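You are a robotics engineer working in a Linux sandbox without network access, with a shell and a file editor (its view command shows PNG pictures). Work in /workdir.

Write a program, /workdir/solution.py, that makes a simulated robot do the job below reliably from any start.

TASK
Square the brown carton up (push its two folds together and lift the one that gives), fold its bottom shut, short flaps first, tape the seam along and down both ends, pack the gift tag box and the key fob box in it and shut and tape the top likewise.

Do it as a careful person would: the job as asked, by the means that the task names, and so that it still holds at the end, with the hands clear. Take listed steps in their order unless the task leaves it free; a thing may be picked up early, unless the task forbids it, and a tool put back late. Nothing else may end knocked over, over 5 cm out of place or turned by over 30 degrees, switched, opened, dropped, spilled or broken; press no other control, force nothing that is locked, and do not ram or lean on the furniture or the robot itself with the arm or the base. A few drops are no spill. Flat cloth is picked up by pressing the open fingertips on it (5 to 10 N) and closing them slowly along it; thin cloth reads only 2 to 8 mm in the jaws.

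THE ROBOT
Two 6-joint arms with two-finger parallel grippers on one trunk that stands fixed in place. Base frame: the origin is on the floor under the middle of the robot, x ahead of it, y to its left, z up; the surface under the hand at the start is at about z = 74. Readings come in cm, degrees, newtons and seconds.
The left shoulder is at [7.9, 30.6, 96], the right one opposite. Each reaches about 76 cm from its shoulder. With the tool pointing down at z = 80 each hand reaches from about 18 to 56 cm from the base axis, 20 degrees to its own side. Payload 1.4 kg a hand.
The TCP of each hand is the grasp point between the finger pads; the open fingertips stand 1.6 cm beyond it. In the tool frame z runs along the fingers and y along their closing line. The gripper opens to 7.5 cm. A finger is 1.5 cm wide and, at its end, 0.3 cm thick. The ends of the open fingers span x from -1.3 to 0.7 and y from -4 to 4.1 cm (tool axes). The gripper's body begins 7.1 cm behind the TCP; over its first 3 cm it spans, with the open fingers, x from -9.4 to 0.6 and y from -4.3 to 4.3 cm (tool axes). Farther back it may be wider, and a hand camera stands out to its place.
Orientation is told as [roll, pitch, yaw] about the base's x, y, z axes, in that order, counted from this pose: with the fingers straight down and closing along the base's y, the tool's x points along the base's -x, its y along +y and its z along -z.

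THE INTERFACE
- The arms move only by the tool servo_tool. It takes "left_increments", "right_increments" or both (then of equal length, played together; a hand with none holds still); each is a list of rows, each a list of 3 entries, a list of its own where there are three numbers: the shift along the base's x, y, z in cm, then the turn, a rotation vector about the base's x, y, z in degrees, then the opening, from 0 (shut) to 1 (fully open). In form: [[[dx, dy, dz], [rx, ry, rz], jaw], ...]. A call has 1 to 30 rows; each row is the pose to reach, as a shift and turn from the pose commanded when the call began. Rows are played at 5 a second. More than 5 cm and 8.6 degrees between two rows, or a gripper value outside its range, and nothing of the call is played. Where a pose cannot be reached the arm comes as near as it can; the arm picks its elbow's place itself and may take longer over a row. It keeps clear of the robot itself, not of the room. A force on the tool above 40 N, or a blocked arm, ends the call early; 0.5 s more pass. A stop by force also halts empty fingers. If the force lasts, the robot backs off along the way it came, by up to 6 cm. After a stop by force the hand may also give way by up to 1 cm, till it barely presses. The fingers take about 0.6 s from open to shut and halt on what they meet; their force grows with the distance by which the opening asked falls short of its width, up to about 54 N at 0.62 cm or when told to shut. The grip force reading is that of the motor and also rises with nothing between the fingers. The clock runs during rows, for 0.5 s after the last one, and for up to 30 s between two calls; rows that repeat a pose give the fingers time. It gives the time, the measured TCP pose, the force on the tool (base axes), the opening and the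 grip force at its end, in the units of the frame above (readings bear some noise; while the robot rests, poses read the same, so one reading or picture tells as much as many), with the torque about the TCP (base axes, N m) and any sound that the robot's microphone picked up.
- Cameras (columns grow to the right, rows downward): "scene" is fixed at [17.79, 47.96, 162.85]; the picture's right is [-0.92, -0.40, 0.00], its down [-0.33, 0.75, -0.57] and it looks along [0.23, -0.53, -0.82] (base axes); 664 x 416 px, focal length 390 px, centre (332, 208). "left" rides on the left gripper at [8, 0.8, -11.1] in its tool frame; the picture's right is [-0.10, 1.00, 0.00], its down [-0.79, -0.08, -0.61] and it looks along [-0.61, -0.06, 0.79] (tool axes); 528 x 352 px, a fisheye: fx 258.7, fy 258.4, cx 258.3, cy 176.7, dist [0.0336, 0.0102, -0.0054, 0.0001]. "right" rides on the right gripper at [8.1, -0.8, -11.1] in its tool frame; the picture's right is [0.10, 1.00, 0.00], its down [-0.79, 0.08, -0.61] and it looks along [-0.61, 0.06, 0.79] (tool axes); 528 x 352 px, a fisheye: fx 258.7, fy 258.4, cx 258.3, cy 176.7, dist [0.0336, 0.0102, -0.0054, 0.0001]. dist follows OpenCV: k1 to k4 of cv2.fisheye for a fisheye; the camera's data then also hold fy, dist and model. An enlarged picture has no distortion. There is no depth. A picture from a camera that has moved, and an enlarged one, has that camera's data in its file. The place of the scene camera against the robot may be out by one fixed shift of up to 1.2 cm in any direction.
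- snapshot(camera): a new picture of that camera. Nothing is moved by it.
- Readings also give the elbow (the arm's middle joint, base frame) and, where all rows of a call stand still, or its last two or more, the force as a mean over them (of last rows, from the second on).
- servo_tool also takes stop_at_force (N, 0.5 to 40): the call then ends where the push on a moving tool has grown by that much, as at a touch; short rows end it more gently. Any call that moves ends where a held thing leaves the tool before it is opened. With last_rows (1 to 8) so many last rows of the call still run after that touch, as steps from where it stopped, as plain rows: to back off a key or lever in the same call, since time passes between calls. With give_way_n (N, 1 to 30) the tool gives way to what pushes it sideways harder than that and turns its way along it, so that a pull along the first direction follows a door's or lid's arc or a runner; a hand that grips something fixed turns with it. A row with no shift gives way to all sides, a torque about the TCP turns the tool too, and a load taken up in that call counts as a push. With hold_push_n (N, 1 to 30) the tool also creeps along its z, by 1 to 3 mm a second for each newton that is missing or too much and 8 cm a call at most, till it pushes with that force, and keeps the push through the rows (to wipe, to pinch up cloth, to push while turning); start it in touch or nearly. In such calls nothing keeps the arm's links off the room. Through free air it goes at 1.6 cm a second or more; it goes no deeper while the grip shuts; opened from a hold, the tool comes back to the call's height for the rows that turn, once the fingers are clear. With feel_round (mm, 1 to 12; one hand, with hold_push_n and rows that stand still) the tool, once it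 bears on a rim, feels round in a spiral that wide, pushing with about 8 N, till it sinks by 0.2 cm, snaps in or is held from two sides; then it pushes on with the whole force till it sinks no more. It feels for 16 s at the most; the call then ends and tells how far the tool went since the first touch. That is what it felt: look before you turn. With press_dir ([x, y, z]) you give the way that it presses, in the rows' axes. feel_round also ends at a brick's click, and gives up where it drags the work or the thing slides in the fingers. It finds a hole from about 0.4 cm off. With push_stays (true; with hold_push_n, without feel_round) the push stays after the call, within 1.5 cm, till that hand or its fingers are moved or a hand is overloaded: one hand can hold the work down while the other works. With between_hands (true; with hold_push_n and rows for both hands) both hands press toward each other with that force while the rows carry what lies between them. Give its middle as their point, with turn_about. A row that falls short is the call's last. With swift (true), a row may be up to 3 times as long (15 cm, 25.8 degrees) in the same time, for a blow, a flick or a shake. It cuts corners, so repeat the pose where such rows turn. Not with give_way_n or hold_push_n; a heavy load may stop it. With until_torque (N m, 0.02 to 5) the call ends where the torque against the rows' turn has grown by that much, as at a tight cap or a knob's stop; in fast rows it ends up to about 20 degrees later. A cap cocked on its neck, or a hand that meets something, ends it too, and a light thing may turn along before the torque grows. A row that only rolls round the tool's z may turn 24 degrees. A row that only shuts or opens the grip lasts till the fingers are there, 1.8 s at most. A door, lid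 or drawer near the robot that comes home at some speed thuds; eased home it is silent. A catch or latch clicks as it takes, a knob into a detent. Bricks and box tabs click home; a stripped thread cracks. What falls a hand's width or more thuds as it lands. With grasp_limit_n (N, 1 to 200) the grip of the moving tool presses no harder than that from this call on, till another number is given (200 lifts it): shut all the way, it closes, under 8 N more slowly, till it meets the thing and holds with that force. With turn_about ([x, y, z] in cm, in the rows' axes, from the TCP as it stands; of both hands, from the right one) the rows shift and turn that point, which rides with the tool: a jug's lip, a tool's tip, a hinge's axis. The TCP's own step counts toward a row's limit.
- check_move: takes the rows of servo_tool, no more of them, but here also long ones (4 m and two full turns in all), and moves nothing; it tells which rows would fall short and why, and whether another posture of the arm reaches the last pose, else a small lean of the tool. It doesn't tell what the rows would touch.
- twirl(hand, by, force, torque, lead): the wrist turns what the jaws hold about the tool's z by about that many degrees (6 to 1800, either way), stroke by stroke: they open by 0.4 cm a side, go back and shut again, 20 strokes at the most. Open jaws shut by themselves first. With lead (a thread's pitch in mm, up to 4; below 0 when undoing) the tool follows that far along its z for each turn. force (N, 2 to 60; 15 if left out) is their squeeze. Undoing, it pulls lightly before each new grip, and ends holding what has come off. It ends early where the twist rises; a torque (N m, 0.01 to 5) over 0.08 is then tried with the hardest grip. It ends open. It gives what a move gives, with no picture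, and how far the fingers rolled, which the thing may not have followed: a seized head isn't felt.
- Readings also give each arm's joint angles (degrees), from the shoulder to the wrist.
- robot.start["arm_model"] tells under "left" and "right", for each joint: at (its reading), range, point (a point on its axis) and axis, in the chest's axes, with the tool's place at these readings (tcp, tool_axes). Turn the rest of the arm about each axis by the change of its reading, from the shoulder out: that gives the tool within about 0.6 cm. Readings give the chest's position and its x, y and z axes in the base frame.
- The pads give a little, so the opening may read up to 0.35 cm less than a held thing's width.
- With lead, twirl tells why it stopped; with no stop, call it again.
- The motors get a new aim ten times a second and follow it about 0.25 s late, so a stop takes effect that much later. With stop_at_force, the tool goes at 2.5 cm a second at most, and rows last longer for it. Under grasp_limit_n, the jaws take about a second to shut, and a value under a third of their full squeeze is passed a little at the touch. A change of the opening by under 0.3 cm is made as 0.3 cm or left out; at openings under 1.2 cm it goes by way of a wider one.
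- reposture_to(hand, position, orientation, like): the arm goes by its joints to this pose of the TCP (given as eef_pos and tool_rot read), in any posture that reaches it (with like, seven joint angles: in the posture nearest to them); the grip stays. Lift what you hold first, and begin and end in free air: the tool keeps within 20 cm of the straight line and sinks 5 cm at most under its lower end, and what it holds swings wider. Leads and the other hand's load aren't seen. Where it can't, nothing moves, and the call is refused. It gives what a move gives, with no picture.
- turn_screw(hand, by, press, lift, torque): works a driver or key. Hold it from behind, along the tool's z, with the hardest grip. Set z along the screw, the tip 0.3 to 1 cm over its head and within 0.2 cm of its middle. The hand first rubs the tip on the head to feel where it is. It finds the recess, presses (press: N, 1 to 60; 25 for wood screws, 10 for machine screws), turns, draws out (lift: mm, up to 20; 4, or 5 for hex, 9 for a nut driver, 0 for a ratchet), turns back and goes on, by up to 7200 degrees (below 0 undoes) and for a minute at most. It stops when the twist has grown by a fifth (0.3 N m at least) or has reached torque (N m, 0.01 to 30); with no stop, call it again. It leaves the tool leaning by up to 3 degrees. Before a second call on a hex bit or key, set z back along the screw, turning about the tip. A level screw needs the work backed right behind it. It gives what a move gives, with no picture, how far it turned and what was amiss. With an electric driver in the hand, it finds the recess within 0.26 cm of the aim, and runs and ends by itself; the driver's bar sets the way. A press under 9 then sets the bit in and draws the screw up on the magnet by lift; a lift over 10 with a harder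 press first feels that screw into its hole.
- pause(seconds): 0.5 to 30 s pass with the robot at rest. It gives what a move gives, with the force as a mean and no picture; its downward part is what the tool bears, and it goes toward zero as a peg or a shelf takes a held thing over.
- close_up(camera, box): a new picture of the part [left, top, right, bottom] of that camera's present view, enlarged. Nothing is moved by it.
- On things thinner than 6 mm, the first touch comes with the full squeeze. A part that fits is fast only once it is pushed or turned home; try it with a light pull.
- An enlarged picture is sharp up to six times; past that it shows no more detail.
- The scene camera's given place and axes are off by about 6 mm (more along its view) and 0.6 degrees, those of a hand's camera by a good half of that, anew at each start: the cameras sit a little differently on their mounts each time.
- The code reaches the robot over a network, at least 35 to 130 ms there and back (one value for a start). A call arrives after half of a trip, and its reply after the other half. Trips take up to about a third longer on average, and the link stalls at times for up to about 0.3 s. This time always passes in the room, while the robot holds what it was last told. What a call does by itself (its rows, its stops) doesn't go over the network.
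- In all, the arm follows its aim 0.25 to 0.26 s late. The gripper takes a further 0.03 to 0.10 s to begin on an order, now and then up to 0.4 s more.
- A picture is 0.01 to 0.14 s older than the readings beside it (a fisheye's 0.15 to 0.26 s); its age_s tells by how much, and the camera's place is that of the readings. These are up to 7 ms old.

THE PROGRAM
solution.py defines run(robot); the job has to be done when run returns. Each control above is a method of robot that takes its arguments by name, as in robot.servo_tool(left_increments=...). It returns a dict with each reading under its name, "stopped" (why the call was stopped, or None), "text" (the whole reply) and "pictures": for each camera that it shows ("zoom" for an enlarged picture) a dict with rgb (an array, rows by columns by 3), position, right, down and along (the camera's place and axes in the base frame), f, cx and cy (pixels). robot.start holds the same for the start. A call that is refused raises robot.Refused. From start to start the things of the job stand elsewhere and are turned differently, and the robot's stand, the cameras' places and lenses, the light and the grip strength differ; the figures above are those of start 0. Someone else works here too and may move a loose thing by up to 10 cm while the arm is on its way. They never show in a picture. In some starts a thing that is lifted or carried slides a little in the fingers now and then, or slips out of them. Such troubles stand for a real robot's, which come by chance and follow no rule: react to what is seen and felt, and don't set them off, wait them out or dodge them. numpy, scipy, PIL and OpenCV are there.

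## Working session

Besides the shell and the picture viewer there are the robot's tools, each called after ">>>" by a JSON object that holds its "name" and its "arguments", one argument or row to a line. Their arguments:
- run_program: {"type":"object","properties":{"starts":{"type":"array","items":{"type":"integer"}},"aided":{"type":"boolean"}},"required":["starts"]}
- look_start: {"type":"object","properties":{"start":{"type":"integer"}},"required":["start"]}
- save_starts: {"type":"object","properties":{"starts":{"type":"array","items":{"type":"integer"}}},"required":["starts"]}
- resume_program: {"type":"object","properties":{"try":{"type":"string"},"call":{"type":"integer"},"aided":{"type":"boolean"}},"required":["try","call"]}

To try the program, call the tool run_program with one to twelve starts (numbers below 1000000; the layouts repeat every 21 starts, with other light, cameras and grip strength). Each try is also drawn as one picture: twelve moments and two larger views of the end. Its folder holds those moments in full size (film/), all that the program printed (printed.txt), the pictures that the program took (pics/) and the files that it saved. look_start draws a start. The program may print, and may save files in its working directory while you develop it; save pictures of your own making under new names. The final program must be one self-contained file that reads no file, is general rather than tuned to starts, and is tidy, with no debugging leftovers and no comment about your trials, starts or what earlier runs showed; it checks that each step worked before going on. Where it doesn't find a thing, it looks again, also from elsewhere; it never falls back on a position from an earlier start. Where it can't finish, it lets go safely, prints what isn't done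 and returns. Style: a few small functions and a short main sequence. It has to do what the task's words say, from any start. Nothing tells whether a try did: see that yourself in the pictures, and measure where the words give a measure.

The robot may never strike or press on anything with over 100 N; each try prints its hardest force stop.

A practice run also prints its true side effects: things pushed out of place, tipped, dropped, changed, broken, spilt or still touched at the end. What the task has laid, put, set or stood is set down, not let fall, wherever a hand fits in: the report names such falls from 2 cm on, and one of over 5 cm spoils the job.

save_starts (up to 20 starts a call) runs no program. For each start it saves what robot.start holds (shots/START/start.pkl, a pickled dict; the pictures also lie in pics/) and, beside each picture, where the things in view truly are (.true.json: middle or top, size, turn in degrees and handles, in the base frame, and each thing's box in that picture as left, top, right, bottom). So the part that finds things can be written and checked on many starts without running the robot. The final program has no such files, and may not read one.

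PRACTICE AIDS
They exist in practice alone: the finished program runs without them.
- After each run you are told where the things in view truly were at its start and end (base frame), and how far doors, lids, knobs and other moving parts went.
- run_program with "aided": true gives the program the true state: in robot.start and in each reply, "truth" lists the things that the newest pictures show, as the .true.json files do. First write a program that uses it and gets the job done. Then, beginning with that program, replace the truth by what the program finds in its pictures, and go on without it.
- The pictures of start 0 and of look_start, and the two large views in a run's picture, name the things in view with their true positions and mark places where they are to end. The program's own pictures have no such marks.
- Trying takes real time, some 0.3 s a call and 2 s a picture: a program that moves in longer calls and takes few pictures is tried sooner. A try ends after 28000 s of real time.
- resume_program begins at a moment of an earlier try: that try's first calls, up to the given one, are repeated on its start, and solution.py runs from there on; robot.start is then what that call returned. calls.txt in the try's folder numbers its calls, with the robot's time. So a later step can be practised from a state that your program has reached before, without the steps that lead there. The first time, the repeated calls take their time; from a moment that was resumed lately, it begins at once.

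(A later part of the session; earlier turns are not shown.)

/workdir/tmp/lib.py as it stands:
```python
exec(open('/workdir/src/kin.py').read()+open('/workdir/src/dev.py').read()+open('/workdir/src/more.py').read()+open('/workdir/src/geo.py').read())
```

```bash
cd /workdir && ls && wc -l prog/*.py && cat b.sh pr.sh && cat prog/a_model.py
```

```text
b.sh
dev
dry.py
exp
fit2.py
fit3.py
fitcam.py
last.sh
mk.sh
mont.py
pic.py
pics
pr.sh
prog
runs
shots
solution.py
src
start0
td.py
tmp
  255 prog/a_model.py
  182 prog/b_rig.py
  203 prog/c_see.py
  640 total
#!/bin/bash
# b.sh [hook.py ...] : solution.py = prog/*.py + hooks
cd /workdir; cat prog/*.py > solution.py
for f in "$@"; do cat "$f" >> solution.py; done
python3 -m pyflakes solution.py 2>/dev/null; python3 -c "compile(open('solution.py').read(),'s','exec')"
#!/bin/bash
cd /workdir; cat $(ls -d runs/* | tail -1)/printed.txt | sed 's/ u \[[^]]*\] w \[[^]]*\]//; s/ res .*//' | cut -c1-${2:-200} | head -${1:-60}
"""Squares up a flat carton, shuts and tapes its bottom, packs two boxes in it, shuts and tapes its top.

Lengths are in cm, angles in degrees and forces in N, in the robot's base frame. Things are found by
fitting their outlines to the pictures of the two hand cameras. The joints are soft, so a push is
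made by commanding the joint deflection that goes with it, and it is felt the same way.
"""
from collections import namedtuple
from itertools import product

import cv2
import numpy as np
from scipy.ndimage import binary_fill_holes, map_coordinates
from scipy.optimize import least_squares
from scipy.spatial.distance import cdist
from scipy.spatial.transform import Rotation

X, Y, Z = np.eye(3)
DOWN = np.diag([-1.0, 1.0, -1.0])
SIDE, OTHER = {"left": 1, "right": -1}, {"left": "right", "right": "left"}
TABLE = 74.0


class Failed(Exception):
    """A step didn't work out."""


# ---------------------------------------------------------------- geometry

def vec(*values):
    return np.array(values, float)


def unit(v):
    return v / np.linalg.norm(v)


def sin(degrees):
    return np.sin(np.radians(degrees))


def cos(degrees):
    return np.cos(np.radians(degrees))


def bearing(v):
    return np.degrees(np.arctan2(v[1], v[0]))


def wrap(angle, near=0.0, period=360):
    return near + (angle - near + period / 2) % period - period / 2


def rot(axis, degrees):
    """Rotation about a unit axis; an array of angles gives a stack of matrices."""
    a = np.asarray(degrees, float)[..., None, None]
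    K = np.array([[0, -axis[2], axis[1]], [axis[2], 0, -axis[0]], [-axis[1], axis[0], 0]])
    return np.eye(3) + sin(a) * K + (1 - cos(a)) * (K @ K)


def to_rotvec(R):
    return Rotation.from_matrix(R).as_rotvec(degrees=True)


def from_rotvec(v):
    return Rotation.from_rotvec(v, degrees=True).as_matrix()


def aim(azimuth, tilt, roll=0.0):
    """Tool axes: tilted from straight down toward an azimuth, then rolled about the fingers."""
    return rot(Z, azimuth) @ rot(Y, -tilt) @ DOWN @ rot(Z, roll)


class Frame:
    """A level frame with axes U (at the azimuth), V (to the left of U) and Z."""

    def __init__(self, origin, azimuth):
        self.origin, self.azimuth, self.axes = vec(*origin), azimuth, rot(Z, azimuth)
        self.U, self.V = self.axes.T[:2]

    def __call__(self, u, v, z):
        return self.origin + self.axes @ vec(u, v, z)

    def of(self, point):
        return (point - self.origin) @ self.axes

    def toward(self, other, share):
        return Frame(self.origin + (other.origin - self.origin) * share,
                     self.azimuth + (other.azimuth - self.azimuth) * share)


class Solid(namedtuple("Solid", "centre axes half round", defaults=[False])):
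    """A cuboid, or a disc about its third axis."""
    CUBE = np.array(list(product((-1, 1), repeat=3)))
    DISC = np.array([(cos(a), sin(a), z) for a in range(0, 360, 20) for z in (-1, 1)])

    def moved(self, R, shift):
        return self._replace(centre=R @ self.centre + shift, axes=R @ self.axes)

    def corners(self):
        return self.centre + ((self.DISC if self.round else self.CUBE) * self.half) @ self.axes.T

    def distance(self, points):
        local = np.abs((points - self.centre) @ self.axes)
        if self.round:
            local[..., :2] = np.hypot(local[..., :1], local[..., 1:2]) * vec(1, 0)
        out = local - self.half
        return np.linalg.norm(np.maximum(out, 0), axis=-1) + np.minimum(out.max(-1), 0)


def block(low, high):
    return Solid((vec(*low) + high) / 2, np.eye(3), (vec(*high) - low) / 2)


# ---------------------------------------------------------------- the arms

LIMITS = np.array([[-148, 148], [-88, 118], [16, 175], [-88, 88], [-88, 88], [-118, 118]])
STIFFNESS = np.radians(vec(80, 80, 80, 10, 10, 10)) * 100  # N cm per degree
FRICTION = vec(50, 60, 50, 8, 8, 6)  # N cm
UPPER_ARM, FOREARM, WRIST, HAND = vec(0, 0, 26.4), vec(24.5, 0, 6), vec(7.4, 0, 0), vec(4.4, 0, 16.63)
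TIP = vec(-0.3, 0, 1.6)
OPENING = 7.5


def shoulder(hand):
    return vec(6, 30 * SIDE[hand], 96)


def forward(hand, q):
    """Tool position and axes, and the points and axes of the six joints, for one or many postures."""
    q = np.moveaxis(q, -1, 0)
    swivel = rot(Z, q[0])
    upper, fore, wrist = (swivel @ rot(Y, a) for a in (q[1], q[1] + q[2] - 90, q[1] + q[2] + q[3] - 90))
    R = wrist @ rot(Z, -q[4]) @ rot(X, q[5]) @ rot(Y, 90)
    chain = shoulder(hand) + np.cumsum([swivel @ X * 0, swivel @ X * 2, upper @ UPPER_ARM, fore @ FOREARM,
                                        wrist @ WRIST, R @ Z * 0], axis=0)
    axes = [swivel @ Z, upper @ Y, upper @ Y, upper @ Y, -wrist @ Z, R @ Z]
    return chain[5] + R @ HAND, R, chain, np.array(axes)


def inverse(hand, p, R):
    """Joint angles for a tool pose; beyond the arm's length the elbow comes out stretched, past its limit."""
    wrist = p - R @ HAND - shoulder(hand)
    swivel = bearing(wrist)
    R, wrist = rot(Z, -swivel) @ R, rot(Z, -swivel) @ wrist
    sideways = -np.degrees(np.arcsin(np.clip(R[1, 2], -1, 1)))
    pitch = np.degrees(np.arctan2(-R[2, 2], R[0, 2]))
    roll = bearing(((rot(Y, pitch) @ rot(Z, -sideways)).T @ R[:, 1])[1:])
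    x, _, z = wrist - rot(Y, pitch) @ WRIST - 2 * X
    a, b, d = np.linalg.norm(UPPER_ARM), np.linalg.norm(FOREARM), np.hypot(x, z)
    at_shoulder, at_elbow = np.degrees(np.arccos(np.clip([(a * a + d * d - b * b) / (2 * a * d),
                                                          (a * a + b * b - d * d) / (2 * a * b)], -1, 1)))
    lift, elbow = bearing((z, x)) - at_shoulder, 180 - at_elbow + bearing(FOREARM[::2])
    return vec(swivel, lift, elbow, wrap(pitch - lift - elbow + 90), sideways, roll)


def margin(q):
    return np.minimum(q - LIMITS[:, 0], LIMITS[:, 1] - q).min()


def levers(hand, q, point):
    """Joint torques per newton at a point that moves with the hand."""
    _, _, chain, axes = forward(hand, q)
    return np.cross(axes, point - chain)


def hand_parts(jaw):
    """Surface points of the two fingers, the body, the motor and the camera, in the tool frame."""
    profile = [(1.6, -0.7, .25), (0.4, -1.7, .4), (-0.8, -2.8, .6), (-2, -3.8, 1), (-3.4, -5, 1.6),
               (-4.7, -7, 2.2), (-5.6, -9.5, 2.6)]
    finger = np.array([(x, jaw * OPENING / 2 + y, z) for z, back, thick in profile
                       for x in np.linspace(back, .65, int(1.8 - back / 2.5) + 1) for y in (0, thick)])
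    body = [(x, y, z) for x in np.linspace(-9.5, .6, 5) for y in (-4.3, 0, 4.3) for z in (-7, -9.4)]
    motor = [(-4.4 + 3.5 * cos(a), 3.5 * sin(a), z) for a in range(0, 360, 60) for z in (-12, -16, -20)]
    camera = list(product((6.9, 10.1), (-1.9, 1.9), (-10.9, -14.1))) + [(x, 0, -12) for x in (1, 3, 5)]
    return [finger, finger * vec(1, -1, 1), np.array(body), np.array(motor), np.array(camera)]


def arm_spheres(hand, q, jaw, load=()):
    """Centres and radii of spheres over the hand, what it carries and the links, for many postures."""
    p, R, chain, _ = forward(hand, q)
    points = np.vstack([*hand_parts(jaw), *load])
    links = [chain[i] + (chain[i + 1] - chain[i]) * t for i, n in ((1, 3), (2, 6), (3, 2))
             for t in np.linspace(0, 1, n + 1)[1:]]
    centres = np.concatenate([p[:, None] + points @ R.transpose(0, 2, 1), np.stack(links, 1)], 1)
    return centres, np.r_[np.zeros(len(points)), np.full(len(links), 3.5)]


# ---------------------------------------------------------------- the things

CARD = 0.35
HALF_LENGTH, HALF_WIDTH, HALF_HEIGHT, FLAP = 11.0, 7.5, 5.05, 7.6
LYING = np.column_stack([X, Z, -Y])
ROLLER = vec(23.55, -3.35, 0)  # from the middle of the tape gun's handle
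GUN_WEIGHT, GUN_BALANCE, GUN_HALF = 4.3, vec(11, 1.2, 0), 2.9
ROOM = [block((-50, -200, 0), (200, 200, TABLE)), block((-15, -43, 0), (15, 43, 89)),
        block((-9, -3.5, 0), (-2, 3.5, 170)), block((69, -90, 0), (200, 60, 78)),
        block((74, -60, 0), (200, 20, 104))]


def carton_solids(stance, shear, long_a=0, long_b=0, short=0, below=0):
    """Walls and flaps, resting on the table; flap angles count inward from in line with the wall."""
    slant = vec(cos(shear), sin(shear), 0)
    walls = [(-slant * HALF_WIDTH, X, HALF_LENGTH, HALF_HEIGHT, long_a),
             (slant * HALF_WIDTH, -X, HALF_LENGTH, HALF_HEIGHT, long_b),
             (X * HALF_LENGTH, slant, HALF_WIDTH, HALF_HEIGHT - CARD, short),
             (-X * HALF_LENGTH, -slant, HALF_WIDTH, HALF_HEIGHT - CARD, short)]
    solids = []
    for middle, along, length, height, above in walls:
        inward = vec(-along[1], along[0], 0)
        middle = middle - inward * CARD / 2
        solids.append(Solid(middle, np.column_stack([along, Z, inward]), vec(length, height, CARD / 2)))
        for up, fold in ((Z, above), (-Z, below)):
            out, face = up * cos(fold) + inward * sin(fold), inward * cos(fold) - up * sin(fold)
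            solids.append(Solid(middle + up * height + out * FLAP / 2, np.column_stack([along, out, face]),
                                vec(length - .3, FLAP / 2, CARD / 2)))
    solids = [s.moved(stance, 0) for s in solids]
    lowest = min(s.centre[2] - np.abs(s.axes[2]) @ s.half for s in solids)
    return [s.moved(np.eye(3), -Z * lowest) for s in solids]


def flat_solids():
    """What shows of the flat carton: its upper layer, and the tips of the long flaps under it."""
    solids = carton_solids(LYING, 2)
    return solids[3:6] + solids[9:] + [s._replace(half=s.half - 2 * X) for s in solids[1:3]]


def box_solids(size):
    return [Solid(Z * size[2] / 2, np.eye(3), vec(*size) / 2)]


def gun_solids():
    """Handle, hub, roll, roller and side plate of the tape gun as it lies."""
    parts = [block((-6, -1, -1.7), (7, 1, 1.7)), Solid(vec(13.05, 2.5, 2.3), np.eye(3), vec(3.1, 3.1, .3), True),
             Solid(vec(13.05, 2.5, 0), np.eye(3), vec(5.45, 5.45, 2.4), True),
             Solid(ROLLER, np.eye(3), vec(1.2, 1.2, GUN_HALF), True), block((7, -4, -GUN_HALF), (23.5, 1, -2.4))]
    return [s.moved(np.eye(3), Z * GUN_HALF) for s in parts]


class Thing:
    """Something on the table: its colour, its shape and where it is believed to be."""

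    def __init__(self, name, colour, shape, pose, shown=None, **form):
        self.name, self.colour, self.shape, self.form, self.shown = name, colour, shape, form, shown
        self.pose = vec(*pose)  # x, y, azimuth

    def solids(self, pose=None, **changes):
        x, y, azimuth = self.pose if pose is None else pose
        R = rot(Z, azimuth)
        return [s.moved(R, vec(x, y, TABLE)) for s in self.shape(**{**self.form, **changes})]

    def coloured(self, pose=None, **changes):
        return [s for i, s in enumerate(self.solids(pose, **changes)) if self.shown is None or i in self.shown]

    def frame(self, height=0.0):
        return Frame((*self.pose[:2], TABLE + height), self.pose[2])
```

```bash
cd /workdir && cat prog/b_rig.py prog/c_see.py
```

```text
# ---------------------------------------------------------------- moving

# A true tool pose; loads are the (point, force) pairs that act on the hand there.
Goal = namedtuple("Goal", "p R jaw loads", defaults=[None, ()])


def fingertip(tip, R, jaw=0.0, push=vec(0, 0, 0)):
    return Goal(tip - R @ TIP, R, jaw, [(tip, -push)])


def home(hand):
    """Out of the way, with the hand's camera on the working place."""
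    return Goal(vec(25, 22 * SIDE[hand], 111), aim(-45 * SIDE[hand], 40), 1.0)


class Rig:
    """The two arms, their calibration and what is known of the things around them."""

    def __init__(self, robot):
        self.robot, self.reading = robot, robot.start
        self.things, self.heard = [], []
        self.errors = {hand: np.zeros(12) for hand in SIDE}  # joint zeros, camera shift, camera turn
        self.order = {hand: self.read(hand) for hand in SIDE}  # the commanded joint angles
        self.give = {hand: np.zeros(6) for hand in SIDE}  # how far the expected loads bend the joints
        self.jaw = {hand: 1.0 for hand in SIDE}
        self.load = {hand: [] for hand in SIDE}
        self.mounts = {}
        for hand in SIDE:
            camera, (p, R, _, _) = robot.start["pictures"][hand], forward(hand, self.order[hand])
            self.mounts[hand] = (R.T @ (camera["position"] - p), R.T @ camera_axes(camera))

    def read(self, hand):
        R = Rotation.from_euler("xyz", self.reading[hand + "_tool_rot"], degrees=True).as_matrix() @ DOWN
        return inverse(hand, vec(*self.reading[hand + "_eef_pos"]), R)

    def joints(self, hand):
        return self.read(hand) + self.errors[hand][:6]

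    def pose(self, hand):
        return forward(hand, self.joints(hand))[:2]

    def tip(self, hand):
        p, R = self.pose(hand)
        return p + R @ TIP

    def gap(self, hand):
        return self.reading[hand + "_finger_gap"]

    def push(self, hand, point, loads=()):
        """The force that the hand puts out at a point, beyond bearing the known loads."""
        q = self.joints(hand)
        torque = (self.order[hand] - self.read(hand)) * STIFFNESS
        torque += sum(levers(hand, q, where) @ force for where, force in loads)
        return np.linalg.lstsq(levers(hand, q, point) / FRICTION[:, None], torque / FRICTION, rcond=None)[0]

    def solve(self, hand, goal):
        """The joint angles of a goal and how far its loads bend the joints."""
        q = inverse(hand, goal.p, goal.R)
        give = sum((levers(hand, q, where) @ force for where, force in goal.loads), np.zeros(6)) / STIFFNESS
        if margin(q - give - self.errors[hand][:6]) < 0:
            raise Failed(f"the {hand} arm can't reach {goal.p.round()}")
        return q, give

    def play(self, orders, step, turn, rest=0, **options):
        """Leads the hands together through lists of (joint command, jaw), on straight lines."""
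        rows = {hand: [] for hand in orders}
        last = {hand: forward(hand, self.order[hand])[:2] for hand in orders}
        start = dict(last)
        for stage in zip(*orders.values()):
            ends = {hand: forward(hand, q)[:2] for hand, (q, _) in zip(orders, stage)}
            legs = {hand: (p - last[hand][0], to_rotvec(R @ last[hand][1].T)) for hand, (p, R) in ends.items()}
            count = int(max(max(np.linalg.norm(d) / step, np.linalg.norm(w) / turn) for d, w in legs.values())) + 1
            for hand, (_, jaw) in zip(orders, stage):
                self.jaw[hand] = self.jaw[hand] if jaw is None else jaw
                (p, R), (d, w) = last[hand], legs[hand]
                rows[hand] += [(p + d * t, from_rotvec(w * t) @ R, float(self.jaw[hand]))
                               for t in np.arange(1, count + 1) / count]
            last = ends
        rows = {hand: way + way[-1:] * rest for hand, way in rows.items()}
        while any(rows.values()):
            count = min(min(30, within_half_turn(start[hand][1], way)) for hand, way in rows.items())
            for hand, way in rows.items():
                (p0, R0), rows[hand], start[hand] = start[hand], way[count:], way[count - 1][:2]
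                options[hand + "_increments"] = [[(p - p0).tolist(), to_rotvec(R @ R0.T).tolist(), jaw]
                                                 for p, R, jaw in way[:count]]
                self.order[hand] = inverse(hand, *start[hand])
            self.call("servo_tool", orders, **options)

    def call(self, control, hands=(), **options):
        self.reading = getattr(self.robot, control)(**options)
        lines = self.reading["text"].splitlines()
        self.heard += [sound for line in lines if line.startswith("heard:") for sound in line[6:].strip().split(", ")]
        trouble = self.reading["stopped"] or next((line for line in lines if "out of reach" in line), None)
        if trouble:
            for hand in hands:
                self.order[hand], self.give[hand] = self.read(hand), np.zeros(6)
            raise Failed(trouble)

    def move(self, step=1.0, turn=6.0, rest=0, **ways):
        """Moves one hand, or both together, through lists of goals."""
        orders = {}
        for hand, goals in ways.items():
            solved = [self.solve(hand, goal) for goal in goals]
            orders[hand] = [(q - give - self.errors[hand][:6], goal.jaw) for (q, give), goal in zip(solved, goals)]
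            self.give[hand] = solved[-1][1]
        self.play(orders, step, turn, rest)

    def grip(self, hand, jaw, force=200):
        self.play({hand: [(self.order[hand], jaw)]}, 1, 1, rest=4, grasp_limit_n=force)

    def spheres(self, hand):
        centres, radii = arm_spheres(hand, self.joints(hand)[None], self.jaw[hand], self.load[hand])
        return centres[0], radii

    def clearance(self, hand, postures, jaw, skip=None):
        """For each posture, the least distance to the room, the things, the other arm and the shoulder."""
        centres, radii = arm_spheres(hand, postures, jaw, self.load[hand])
        solids = ROOM + [s for thing in self.things if thing is not skip for s in thing.solids()]
        gaps = np.min([s.distance(centres) for s in solids], axis=0)
        points, sizes = self.spheres(OTHER[hand])
        apart = (cdist(centres.reshape(-1, 3), points) - sizes).min(1).reshape(gaps.shape) - 2.5
        own = np.where(radii, np.inf, np.linalg.norm(centres - shoulder(hand), axis=-1) - 5.5)
        return (np.min([gaps, apart, own], axis=0) - radii).min(1)

    def route_room(self, hand, corners, jaw):
        """Postures along a route in joint space, and by how much it keeps clear of everything."""
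        legs = [np.linspace(a, b, int(np.abs(b - a).max() / 3) + 2)[1:] for a, b in zip(corners, corners[1:])]
        postures = np.vstack([corners[0], *legs])
        gaps = self.clearance(hand, postures, jaw)
        gone = np.r_[0, np.cumsum(np.linalg.norm(np.diff(forward(hand, postures)[0], axis=0), axis=1))]
        need = np.minimum(2.5, np.minimum(gaps[0] + gone / 6, gaps[-1] + (gone[-1] - gone) / 6) - .4)
        return postures, (gaps - need).min()

    def detours(self, hand, start, end):
        """Routes to try: straight, over the top, by way of home, then through random postures."""
        def raised(q, height):
            p, R, _, _ = forward(hand, q)
            return np.clip(inverse(hand, p + Z * height, R), LIMITS[:, 0] + 8, LIMITS[:, 1] - 8)
        middle, rest = (start + end) / 2, inverse(hand, *home(hand)[:2])
        yield [start, end]
        for height in (5, 10, 16):
            yield [start, raised(middle, height), end]
            yield [start, raised(start, height), raised(end, height), end]
        yield [start, raised(start, 5), rest, raised(end, 5), end]
        chance = np.random.default_rng(0)
        for spread in np.linspace(6, 30, 150):
            yield [start, *(raised(q + chance.normal(0, spread, 6), 6) for q in (start, end)), end]

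    def travel(self, hand, goal):
        """Goes to a goal through free air, round whatever is in the way."""
        end, give = self.solve(hand, goal)
        start = self.order[hand] + self.give[hand] + self.errors[hand][:6]
        jaw = self.jaw[hand] if goal.jaw is None else goal.jaw
        best = (None, -np.inf)
        for corners in self.detours(hand, start, end):
            best = max(best, self.route_room(hand, corners, max(jaw, self.jaw[hand])), key=lambda route: route[1])
            if best[1] >= 0:
                break
        if best[1] < -1:
            raise Failed(f"the {hand} arm has no free way to {goal.p.round()}")
        postures = best[0] - np.linspace(self.give[hand], give, len(best[0])) - self.errors[hand][:6]
        self.give[hand] = give
        self.play({hand: [(q, jaw) for q in spaced(hand, postures)]}, step=4.8, turn=8.4)

    def look(self, *hands):
        self.call("pause", seconds=.5)
        return [View(self, hand, self.robot.snapshot(camera=hand)["pictures"][hand]) for hand in hands]


def within_half_turn(R0, rows):
    return next((i for i, row in enumerate(rows) if np.trace(row[1] @ R0.T) < -.9), len(rows))


def spaced(hand, postures):
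    """The same route with one posture for each row that the servo plays."""
    p, R, _, _ = forward(hand, postures)
    turns = np.linalg.norm(to_rotvec(R[1:] @ R[:-1].transpose(0, 2, 1)), axis=1)
    rows = np.r_[0, np.cumsum(np.maximum(np.linalg.norm(np.diff(p, axis=0), axis=1) / 3.5, turns / 7.5) + 1e-6)]
    marks = np.linspace(0, rows[-1], int(rows[-1]) + 2)[1:]
    return np.column_stack([np.interp(marks, rows, q) for q in postures.T])


# ---------------------------------------------------------------- seeing

LENS, PICTURE = np.array([[260, 0, 400], [0, 260, 260], [0, 0, 1.0]]), (800, 360)
CAMERA, SIGHT = vec(8, 0, -11.1), vec(-sin(16), 0, cos(16))  # in the tool frame; the sight line clears the fingers

Colour = namedtuple("Colour", "hue span depth tint")
COLOURS = {"brown": Colour(31, 10, .25, X - Z), "green": Colour(145, 35, .22, Y - X),
           "red": Colour(1, 14, .45, X - Y), "blue": Colour(215, 12, .38, Z - X)}
ERROR_SIZES = np.repeat([2, .3, .4], [6, 3, 3])
Edges = namedtuple("Edges", "view weights pixels normals sought")


def camera_axes(picture):
    return from_rotvec(to_rotvec(np.column_stack([picture[axis] for axis in ("right", "down", "along")])))


def sample(image, pixels, order=1):
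    return map_coordinates(image, [pixels[..., 1], pixels[..., 0]], order=order)


def cover(outlines):
    mask = np.zeros(PICTURE[::-1], np.uint8)
    for pixels in outlines:
        cv2.fillConvexPoly(mask, cv2.convexHull(np.int32(pixels * 8)), 1, shift=3)
    return mask


class View:
    """A hand camera's picture with the lens's bending taken out and the robot's own parts blanked."""

    def __init__(self, rig, hand, picture):
        self.rig, self.hand, self.q = rig, hand, rig.read(hand)
        lens = np.array([[picture["f"], 0, picture["cx"] - .5], [0, picture["fy"], picture["cy"] - .5], [0, 0, 1]])
        maps = cv2.fisheye.initUndistortRectifyMap(lens, vec(*picture["dist"]), np.eye(3), LENS, PICTURE, cv2.CV_32F)
        rgb = cv2.remap(cv2.GaussianBlur(np.float32(picture["rgb"]), (0, 0), .6), *maps, cv2.INTER_LINEAR)
        p, R = rig.pose(hand)
        parts = [p + part @ R.T for part in hand_parts(rig.gap(hand) / OPENING)[:2]]
        centres, radii = rig.spheres(OTHER[hand])
        parts += [centre + Solid.CUBE * (radius + 1.5) for centre, radius in zip(centres, radii)]
        blank = cover(self.project(part) for part in parts if self.local(part)[:, 2].min() > 1) | (rgb.max(2) < 4)
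        self.free = 1 - cv2.dilate(blank, np.ones((11, 11)))
        plain = np.log(rgb[(self.free > 0) & (rgb.max(2) < 250) & (rgb.min(2) > 50)][::9])
        cast = np.zeros(3)
        for spread in (.5, .25, .15):
            cast = np.mean(plain[np.ptp(plain - cast, axis=1) < spread], axis=0)
        self.rgb = np.float32(rgb * np.exp(cast.mean() - cast))
        hue, depth, _ = cv2.split(cv2.cvtColor(self.rgb, cv2.COLOR_RGB2HSV))
        self.tint, self.evidence = {}, {}  # evidence: 1 for the colour or a label within it, -1 for not, 0 if blank
        for name, colour in COLOURS.items():
            mask = (np.abs(wrap(hue - colour.hue)) < colour.span) & (depth > colour.depth)
            self.evidence[name] = np.int8(2 * (mask if name == "brown" else binary_fill_holes(mask)) - 1) * (self.free > 0)
            self.tint[name] = self.rgb @ np.float32(colour.tint)

    def local(self, points, errors=None):
        errors = self.rig.errors[self.hand] if errors is None else errors
        p, R, _, _ = forward(self.hand, self.q + errors[:6])
        place, axes = self.rig.mounts[self.hand]
        return (points - p - R @ (place + errors[6:9])) @ (R @ from_rotvec(errors[9:]) @ axes)

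    def project(self, points, errors=None):
        seen = self.local(points, errors) @ LENS.T
        return seen[..., :2] / np.maximum(seen[..., 2:], 1)


def corners_of(solids):
    return np.vstack([solid.corners() for solid in solids])


def outline(view, solids):
    """Points along the silhouette, as weights of the corners, with their pixels and outward normals."""
    corners = corners_of(solids)
    pixels, picks = view.project(corners), np.eye(len(corners))
    hulls, weights, normals, first = [], [], [], 0
    for solid in solids:
        own = first + np.arange(len(solid.corners()))
        first += len(own)
        if solid.half[2] < CARD:  # a card's cut edges are dark: only its nearer face shows its colour
            own = min(own[::2], own[1::2], key=lambda face: np.linalg.norm(view.local(corners[face].mean(0))))
        hulls.append(own[cv2.convexHull(np.float32(pixels[own]), returnPoints=False)[:, 0]])
        for a, b in zip(hulls[-1], np.roll(hulls[-1], -1)):
            count = min(int(np.linalg.norm(pixels[b] - pixels[a]) / 5 + .5), 30)
            for share in (np.arange(count) + .5) / max(count, 1):
                weights.append(picks[a] * (1 - share) + picks[b] * share)
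                normals.append(unit(pixels[b] - pixels[a])[::-1] * vec(1, -1))
    weights, normals = np.reshape(weights, (-1, len(corners))), np.reshape(normals, (-1, 2))
    body, pixels = cover(pixels[hull] for hull in hulls), view.project(weights @ corners)
    outside = np.max([sample(body, pixels + normals * reach, 0) for reach in (3, 7)], axis=0)
    shown = sample(view.free, pixels, 0) * sample(body, pixels - 3 * normals, 0) > outside
    return weights[shown], pixels[shown], normals[shown]


def match(view, colour, solids, window):
    """Where the picture has the colour's edge, within a window across the silhouette."""
    weights, pixels, normals = outline(view, solids)
    steps = np.arange(-window - 3, window + 3.1, .5)

    def across(image, shift, order=1):
        return sample(image, pixels[:, None] + normals[:, None] * (steps + shift)[:, None], order)
    tint = view.tint[colour]
    drop = across(tint, -1.5) - across(tint, 1.5)
    likely = drop * (across(tint, 3) < .6 * across(tint, -3)) * (across(view.evidence[colour], -3, 0) > 0)
    likely *= across(view.free, 3, 0) * (np.abs(steps) <= window)
    peak = likely.max(1, keepdims=True)
    crest = np.maximum(drop - .6 * peak, 1e-9) * (np.abs(steps - steps[likely.argmax(1), None]) < 3)
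    pixels, found = pixels + normals * (crest @ steps / crest.sum(1))[:, None], peak[:, 0] > 4
    return Edges(view, weights[found], pixels[found], normals[found], len(pixels))


def misfit(edges, corners, errors=None):
    return ((edges.view.project(edges.weights @ corners, errors) - edges.pixels) * edges.normals).sum(1)


def rough_poses(thing, views, spans):
    """The likeliest poses on a grid about the believed one: those where most of the thing has its colour."""
    solids = thing.coloured((0, 0, 0))
    inner = np.vstack([s.centre + (s.corners() - s.centre) * share for s in solids for share in (.8, .4)])
    inner = inner[np.random.default_rng(0).permutation(len(inner))[:48]]
    grid = [np.arange(-(span // step), span // step + 1) * step for span, step in zip(spans, (1.2, 1.2, 7))]
    offsets = np.array(list(product(*grid)))
    poses = thing.pose + offsets
    points = inner @ rot(Z, -poses[:, 2]) + (poses * vec(1, 1, 0))[:, None]
    score = sum(sample(view.evidence[thing.colour], view.project(points), 0).sum(1) for view in views)
    score = score - np.linalg.norm(offsets / spans, axis=1)
    for _ in range(4):
        best = poses[score.argmax()]
        yield best
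        score[np.linalg.norm((poses - best) / vec(4, 4, 25), axis=1) < 1] = -np.inf


def refine(thing, views, pose, loose):
    """Fits the pose and the loose angles of the form to the edges; also gives how many edges fit and their share."""
    x = start = np.r_[pose, [thing.form[name] for name in loose]]
    sizes = np.r_[3, 3, 10, np.full(len(loose), 15)]

    def solids(x):
        return thing.coloured(x[:3], **dict(zip(loose, x[3:])))

    def residuals(x):
        corners = corners_of(solids(x))
        return np.concatenate([misfit(e, corners) for e in edges] + [(x - start) / sizes])
    for window in (16, 8, 4, 3):
        edges = [match(view, thing.colour, solids(x), window) for view in views]
        x = least_squares(residuals, x, loss="cauchy", f_scale=window / 4, x_scale=sizes, max_nfev=6).x
    good = (np.abs(residuals(x)[:-len(x)]) < 2).sum()
    return good, good / max(sum(e.sought for e in edges), 1), x


def recognise(thing, views, spans=(11, 11, 35), loose=()):
    """Updates the thing from the pictures, and tells whether it was found in them."""
    fits = []
    for pose in rough_poses(thing, views, spans):
        fits.append(refine(thing, views, pose, loose))
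        if fits[-1][1] > .75:
            break
    good, share, x = max(fits, key=lambda fit: fit[0] * fit[1])
    thing.quality = (int(good), round(float(share), 2))
    if good < 15 or share < .5:
        return False
    thing.pose = x[:3]
    thing.form.update(zip(loose, x[3:]))
    return True


def calibrate(rig, carton, views):
    """Fits both arms' joint zeros and camera mounts, and the flat carton's pose, to many pictures of it."""
    def residuals(x):
        corners, errors = corners_of(carton.coloured(x[:3])), dict(zip(SIDE, x[3:].reshape(2, -1)))
        return np.concatenate([misfit(e, corners, errors[e.view.hand]) * .4 for e in edges] + [x[3:] / sizes[3:]])
    sizes = np.r_[1, 1, 2, ERROR_SIZES, ERROR_SIZES]
    poses = [next(rough_poses(carton, [view], (8, 8, 14))) for view in views]
    for window in (20, 16, 8, 4, 3):
        edges = [match(view, carton.colour, carton.coloured(pose), window) for view, pose in zip(views, poses)]
        x = least_squares(residuals, np.concatenate([carton.pose, *rig.errors.values()]), loss="soft_l1",
                          f_scale=window / 10, x_scale=sizes, max_nfev=8).x
        carton.pose, rig.errors = x[:3], dict(zip(SIDE, x[3:].reshape(2, -1)))
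        poses = [carton.pose] * len(views)
    r = np.abs(residuals(x)[:-24]) / .4
    return (r < 1.5).sum() / max(sum(e.sought for e in edges), 1), np.percentile(r, [50, 90])


def viewpoints(rig, hand, target):
    """Free postures from which the hand's camera has the target above the fingers."""
    goals = []
    for azimuth, steep, distance, roll in product(range(-120, 121, 15), (10, 25, 40, 55), (27, 35, 45), (-30, 0, 30)):
        R = aim(azimuth, steep - 16, roll)
        goals.append(Goal(target - R @ (SIGHT * distance + CAMERA), R, 1.0))
    postures = np.array([inverse(hand, goal.p, goal.R) for goal in goals])
    free = rig.clearance(hand, postures, 1.0) > 4.5
    return [(q, goal) for q, goal, ok in zip(postures, goals, free) if ok and margin(q) > 8]


def survey(rig, hand, target, count):
    """Pictures of a place from postures that differ as much as they can."""
    options, views = viewpoints(rig, hand, target), []
    taken = [rig.joints(hand)]
    for _ in range(min(count, len(options))):
        q, goal = max(options, key=lambda option: np.linalg.norm(option[0] - taken, axis=1).min())
        taken.append(q)
        rig.travel(hand, goal)
        views += rig.look(hand)
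    return views
```

```bash
cd /workdir && cat dev/lib.py dev/mock.py && ls dev tmp && cat tmp/v9.py && cat dev/collect*.py
```

```text
import sys,runpy,os,time,pickle,glob,json; sys.path.insert(0,'/workdir/dev'); from mock import *
os.chdir('/workdir/tmp')
exec(compile(''.join(open(f).read() for f in sorted(glob.glob('/workdir/prog/*.py'))),'prog','exec'))
from PIL import Image
np.set_printoptions(precision=2,suppress=True,linewidth=170)
class Still:
    def __init__(s,start): s.start=start
def views_of(start,shots):
    rig=Rig(Still(start)); V=[]
    for h,pic,r in shots:
        rig.reading=r; V.append(View(rig,h,pic))
    return rig,V
def start_views(s):
    st=pickle.load(open(f'/workdir/shots/{s}/start.pkl','rb'))
    return (*views_of(st,[(h,st['pictures'][h],st) for h in SIDE]),truth_of(s))
def run_views(run):
    st,shots,T=pickle.load(open(f'/workdir/runs/{run}/data.pkl','rb'))[:3]
    return (*views_of(st,shots),T)
def sheet(ims,cols=4,scale=.5,out='/workdir/tmp/m.png'):
    ims=[cv2.resize(np.uint8(np.clip(i,0,255)),None,fx=scale,fy=scale,interpolation=cv2.INTER_AREA if scale<1 else cv2.INTER_CUBIC) for i in ims]
    ims+=[ims[0]*0]*(-len(ims)%cols)
    Image.fromarray(np.vstack([np.hstack(ims[i:i+cols]) for i in range(0,len(ims),cols)])).save(out)
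def draw(v,things,w=4):
    im=np.ascontiguousarray(cv2.resize(np.uint8(np.clip(v.rgb,0,255)),None,fx=2,fy=2,interpolation=cv2.INTER_CUBIC))
    for t in things:
        S=t.coloured()
        for p in outline(v,S)[1]: cv2.circle(im,tuple(np.int32((p*2+.5)*8)),10,(255,0,255),-1,shift=3)
        for p in match(v,t.colour,S,w).pixels: cv2.circle(im,tuple(np.int32((p*2+.5)*8)),8,(0,255,255),-1,shift=3)
    return im
def flat(pose): return Thing('carton','brown',flat_solids,pose)
def true_flat(T):
    c=T['brown carton']; return vec(*(vec(*c['centre'])+rot(Z,c['yaw'])@X*7.5)[:2],c['yaw'])
"""Kinematic stand-in for the robot."""
import numpy as np, pickle, json, glob
def truth_of(s):
    T={}
    for f in glob.glob(f'/workdir/shots/{s}/pics/*.true.json'):
        for t in json.load(open(f))['things']: T[t['name']]=t
    return T
class Mock:
    class Refused(Exception): pass
    def __init__(s, G, start):
        s.G=G; s.start=pickle.load(open(f'/workdir/shots/{start}/start.pkl','rb')); s.T=truth_of(start); s.start['truth']=list(s.T.values())
        s.cmd={h:(np.array(s.start[h+'_eef_pos']),G['Rotation'].from_euler('xyz',s.start[h+'_tool_rot'],degrees=True).as_matrix()@G['DOWN']) for h in ('left','right')}
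        s.t=0; s.n=0; s.pics=0; s.gap={'left':7.5,'right':7.5}; s.watch=None
    def read(s):
        r={'stopped':None,'text':'','t':s.t}
        for h,(p,R) in s.cmd.items():
            r.update({h+'_eef_pos':p,h+'_tool_rot':s.G['Rotation'].from_matrix(R@s.G['DOWN'].T).as_euler('xyz',degrees=True),h+'_force':[0]*3,h+'_finger_gap':s.gap[h],h+'_grip_force':0})
        return r
    def servo_tool(s,**k):
        G=s.G; s.n+=1; hands=[h for h in s.cmd if h+'_increments' in k]; base=dict(s.cmd)
        n=len(k[hands[0]+'_increments']); assert 1<=n<=30
        for i in range(n):
            for h in hands:
                dp,w,j=k[h+'_increments'][i]; p,R=base[h][0]+dp,G['from_rotvec'](w)@base[h][1]
                assert np.linalg.norm(p-s.cmd[h][0])<=5 and np.linalg.norm(G['to_rotvec'](R@s.cmd[h][1].T))<=8.6 and 0<=j<=1,(h,i,p,s.cmd[h][0],G['to_rotvec'](R@s.cmd[h][1].T))
                s.cmd[h]=(p,R); s.gap[h]=7.5*j
                q=G['inverse'](h,p,R)
                if G['margin'](q)<0: print('  LIMIT call',s.n,h,q.round())
            if s.watch: s.watch(s)
        s.t+=n*.2+.5+.1
        return s.read()
    def pause(s,seconds): s.n+=1; s.t+=seconds+.1; return s.read()
    def snapshot(s,camera):
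        s.n+=1; s.pics+=1; return {'pictures':{camera:s.start['pictures'][camera]}}
dev:
collect.py
collect2.py
collect3.py
lib.py
mock.py

tmp:
cal.pkl
cal2.pkl
cl.py
data.pkl
edges.pkl
h1.py
hv.py
lib.py
m.png
m2.png
r1.py
r2.py
r3.py
r4.py
s00.png
s01.png
s02.png
s03.png
s04.png
s05.png
s06.png
s07.png
s08.png
s09.png
s10.png
s10.py
s11.png
s12.png
s13.png
s14.png
s15.png
s16.png
s17.png
s18.png
s19.png
s2.py
s3.py
s4.py
s5.py
s6.py
s7.py
s8.py
s9.py
search.py
state.json
t1.py
t2.py
t3.py
t4.py
t5.py
v1.py
v2.py
v3.py
v4.py
v5.py
v6.py
v7.py
v8.py
v9.py
when.py
exec(open('/workdir/dev/lib.py').read())
D=pickle.load(open('/workdir/tmp/edges.pkl','rb'))
def pack(E):
    idx=np.concatenate([np.full(len(e[3][::2]),i) for i,e in enumerate(E)])
    return [np.array([e[k] for e in E]) for k in range(3)]+[idx]+[np.concatenate([e[k][::2] for e in E]) for k in (3,4,5)]
def rv(v): return Rotation.from_rotvec(v,degrees=True).as_matrix()
def fwd(h,q,geo):
    # geo: 6 x (shift3, tilt3) before each joint
    q=q.T; R=np.eye(3)[None]; p=shoulder(h)[None]
    for j,(off,ax,a) in enumerate([(0*X,Z,q[0]),(2*X,Y,q[1]),(UPPER_ARM,Y,q[2]-90),(FOREARM,Y,q[3]),(WRIST,Z,-q[4]),(0*X,X,q[5])]):
        p=p+R@(off+geo[j,:3]); R=R@rv(geo[j,3:])@rot(ax,a)
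    R=R@rot(Y,90); return p+R@HAND,R
N=12+6*5+36
def res(h,mount,E,x):
    Q,Gr,Dr,idx,P,px,n=E; a=x[12:42].reshape(5,6); qm=Q-Q.mean(0)
    p,R=fwd(h,Q+x[:6]+Gr*a[0]+Dr*a[1]+qm*a[2]+(cos(qm)-1)*a[3]+np.tanh(Gr/.03)*a[4],x[42:].reshape(6,6))
    o=p+R@(mount[0]+x[6:9]); A=R@rv(x[9:12])@mount[1]
    L=np.einsum('ni,nij->nj',P-o[idx],A[idx]); return (((L[:,:2]/L[:,2:]*260+vec(400,260))-px)*n).sum(1)
M={'offs':{}, 'sag23':{13:.3,14:.3},'sag':{13:.3,14:.3,15:2,16:3,17:10},'gain':{i:.02 for i in range(24,30)},'sine':{i:.02 if i<30 else 1 for i in range(24,36)},
 'base':{42:.5,43:.5,44:.5,45:1,46:1},'len':{56:.3,60:.3,66:.3},'geo':{42+6*j+k:(.2 if k<3 else .5) for j in range(6) for k in range(6)},
 'sag+play':{13:.3,14:.3,15:2,18:.2,39:.4,40:.4,41:.4}}
M['sag+gain']={**M['sag+play'],**M['gain']}
M['sag+geo']={**M['sag+play'],**M['geo']}
for name in sys.argv[1:] or M:
    m=M[name]; print(name)
    for run,h,mount,x0,E in D:
        E=pack(E); idx=list(range(12))+list(m); sig=np.r_[ERROR_SIZES,list(m.values())]
        def full(y):
            x=np.zeros(N); x[idx]=y; return x
        f=lambda y:np.r_[res(h,mount,E,full(y))*.6,y/sig]
        y=least_squares(f,np.r_[x0,np.zeros(len(m))],x_scale=sig,max_nfev=10).x
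        r=least_squares(f,y,loss='soft_l1',f_scale=.5,x_scale=sig,max_nfev=30)
        print('  ',np.percentile(abs(r.fun[:-len(idx)])/.6,[50,90]),*([r.x[:9].round(1),r.x[12:].round(3)] if len(m)<14 and (len(sys.argv)>1 or '086' in run) else []),end='\n' if len(sys.argv)>1 or '086' in run else '')
    print()

import pickle, time
def run(robot):
    rig = Rig(robot); shots = []; T = {}
    def note(r):
        T.update({t["name"]: t for t in r.get("truth") or []})
    note(robot.start)
    snap = robot.snapshot
    class Wrap:
        start = robot.start
        def __getattr__(s, n): return getattr(robot, n)
        def snapshot(s, camera):
            r = snap(camera=camera); note(r)
            shots.append((camera, r["pictures"][camera], {k: v for k, v in rig.reading.items() if k not in ("pictures", "truth")}))
            return r
    rig.robot = Wrap()
    t0 = time.time()
    rig.things = [Thing("zone", None, lambda: [block((30, -70, 0), (70, 35, 8))], (0, 0, 0))]
    rig.look("left", "right")
    for h in SIDE: rig.travel(h, home(h))
    rig.look("left", "right")
    c = T["brown carton"]; m = vec(*c["centre"]) + rot(Z, c["yaw"]) @ X * 7.5
    for h in SIDE:
        survey(rig, h, np.maximum(m, vec(0, -24, 0)) if h == "left" else m, 5)
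        for n in ([n for n in T if "box" in n] if h == "left" else ["gun"]):
            p = vec(*T[n]["centre"]) if h == "left" else vec(50, -52, 76)
            o = viewpoints(rig, h, p)
            rig.travel(h, min(o, key=lambda o: np.abs(o[0] - rig.joints(h)).max())[1]); rig.look(h)
        rig.travel(h, home(h))
    print("time", rig.reading["t"], time.time() - t0)
    pickle.dump((robot.start, shots, T), open("data.pkl", "wb"))

import pickle, time
def run(robot):
    rig = Rig(robot); shots = []; T = {}
    def note(r):
        T.update({t["name"]: t for t in r.get("truth") or []})
    note(robot.start)
    def shot(h):
        rig.call("pause", seconds=.5)
        r = robot.snapshot(camera=h); note(r)
        shots.append((h, r["pictures"][h], {"order": rig.order[h].copy(), **{k: v for k, v in rig.reading.items() if k not in ("pictures", "truth")}}))
    rig.things = [Thing("zone", None, lambda: [block((30, -70, 0), (70, 35, 8))], (0, 0, 0))]
    for h in SIDE: rig.travel(h, home(h))
    shot("right")
    c = T["brown carton"]; m = vec(*c["centre"]) + rot(Z, c["yaw"]) @ X * 7.5
    h = "right"
    R = aim(25, 8); rig.travel(h, Goal(m - R @ (SIGHT * 36 + CAMERA), R, 1)); q = rig.order[h].copy()
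    for j in range(6):
        for s in (1, -1):
            rig.play({h: [(q + np.eye(6)[j] * s * 6, 1), (q, 1)]}, 1.5, 3); shot(h)
    robot.close_up(camera=h, box=[170, 0, 360, 120])
    o = viewpoints(rig, h, m); taken = [q]
    for _ in range(24):
        q, g = max(o, key=lambda option: np.linalg.norm(option[0] - taken, axis=1).min()); taken.append(q)
        rig.travel(h, g); shot(h)
    pickle.dump((robot.start, shots, T), open("data.pkl", "wb"))

import pickle, time
def run(robot):
    rig = Rig(robot); shots = []; T = {}
    def note(r):
        T.update({t["name"]: t for t in r.get("truth") or []})
    note(robot.start)
    def shot(h):
        rig.call("pause", seconds=.5)
        r = robot.snapshot(camera=h); note(r)
        shots.append((h, r["pictures"][h], {"order": rig.order[h].copy(), **{k: v for k, v in rig.reading.items() if k not in ("pictures", "truth")}}))
    rig.things = [Thing("zone", None, lambda: [block((30, -70, 0), (70, 35, 8))], (0, 0, 0))]
    for h in SIDE: rig.travel(h, home(h))
    shot("right")
    c = T["brown carton"]; m = vec(*c["centre"]) + rot(Z, c["yaw"]) @ X * 7.5
    h = "right"
    survey(rig, h, m, 0)
    for tip, R in ((m - rot(Z, c["yaw"]) @ X * 23, aim(45, 10)), (vec(33, -44, 74), aim(20, 30))):
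        tip[2] = 74
        rig.travel(h, fingertip(tip + Z * 10, R)); rig.move(right=[fingertip(tip + Z * .5, R)]); shot(h)
        for F in (5, 12, 19, 26, 12):
            rig.move(right=[fingertip(tip + Z * .5, R, push=-Z * F)]); shot(h)
            print(F, rig.tip(h).round(2), rig.push(h, rig.tip(h)).round(1), (rig.order[h] - rig.read(h)).round(1), rig.read(h).round(2))
        rig.move(right=[fingertip(tip + Z * .5, R), fingertip(tip + Z * 10, R)])
    pickle.dump((robot.start, shots, T), open("data.pkl", "wb"))
```

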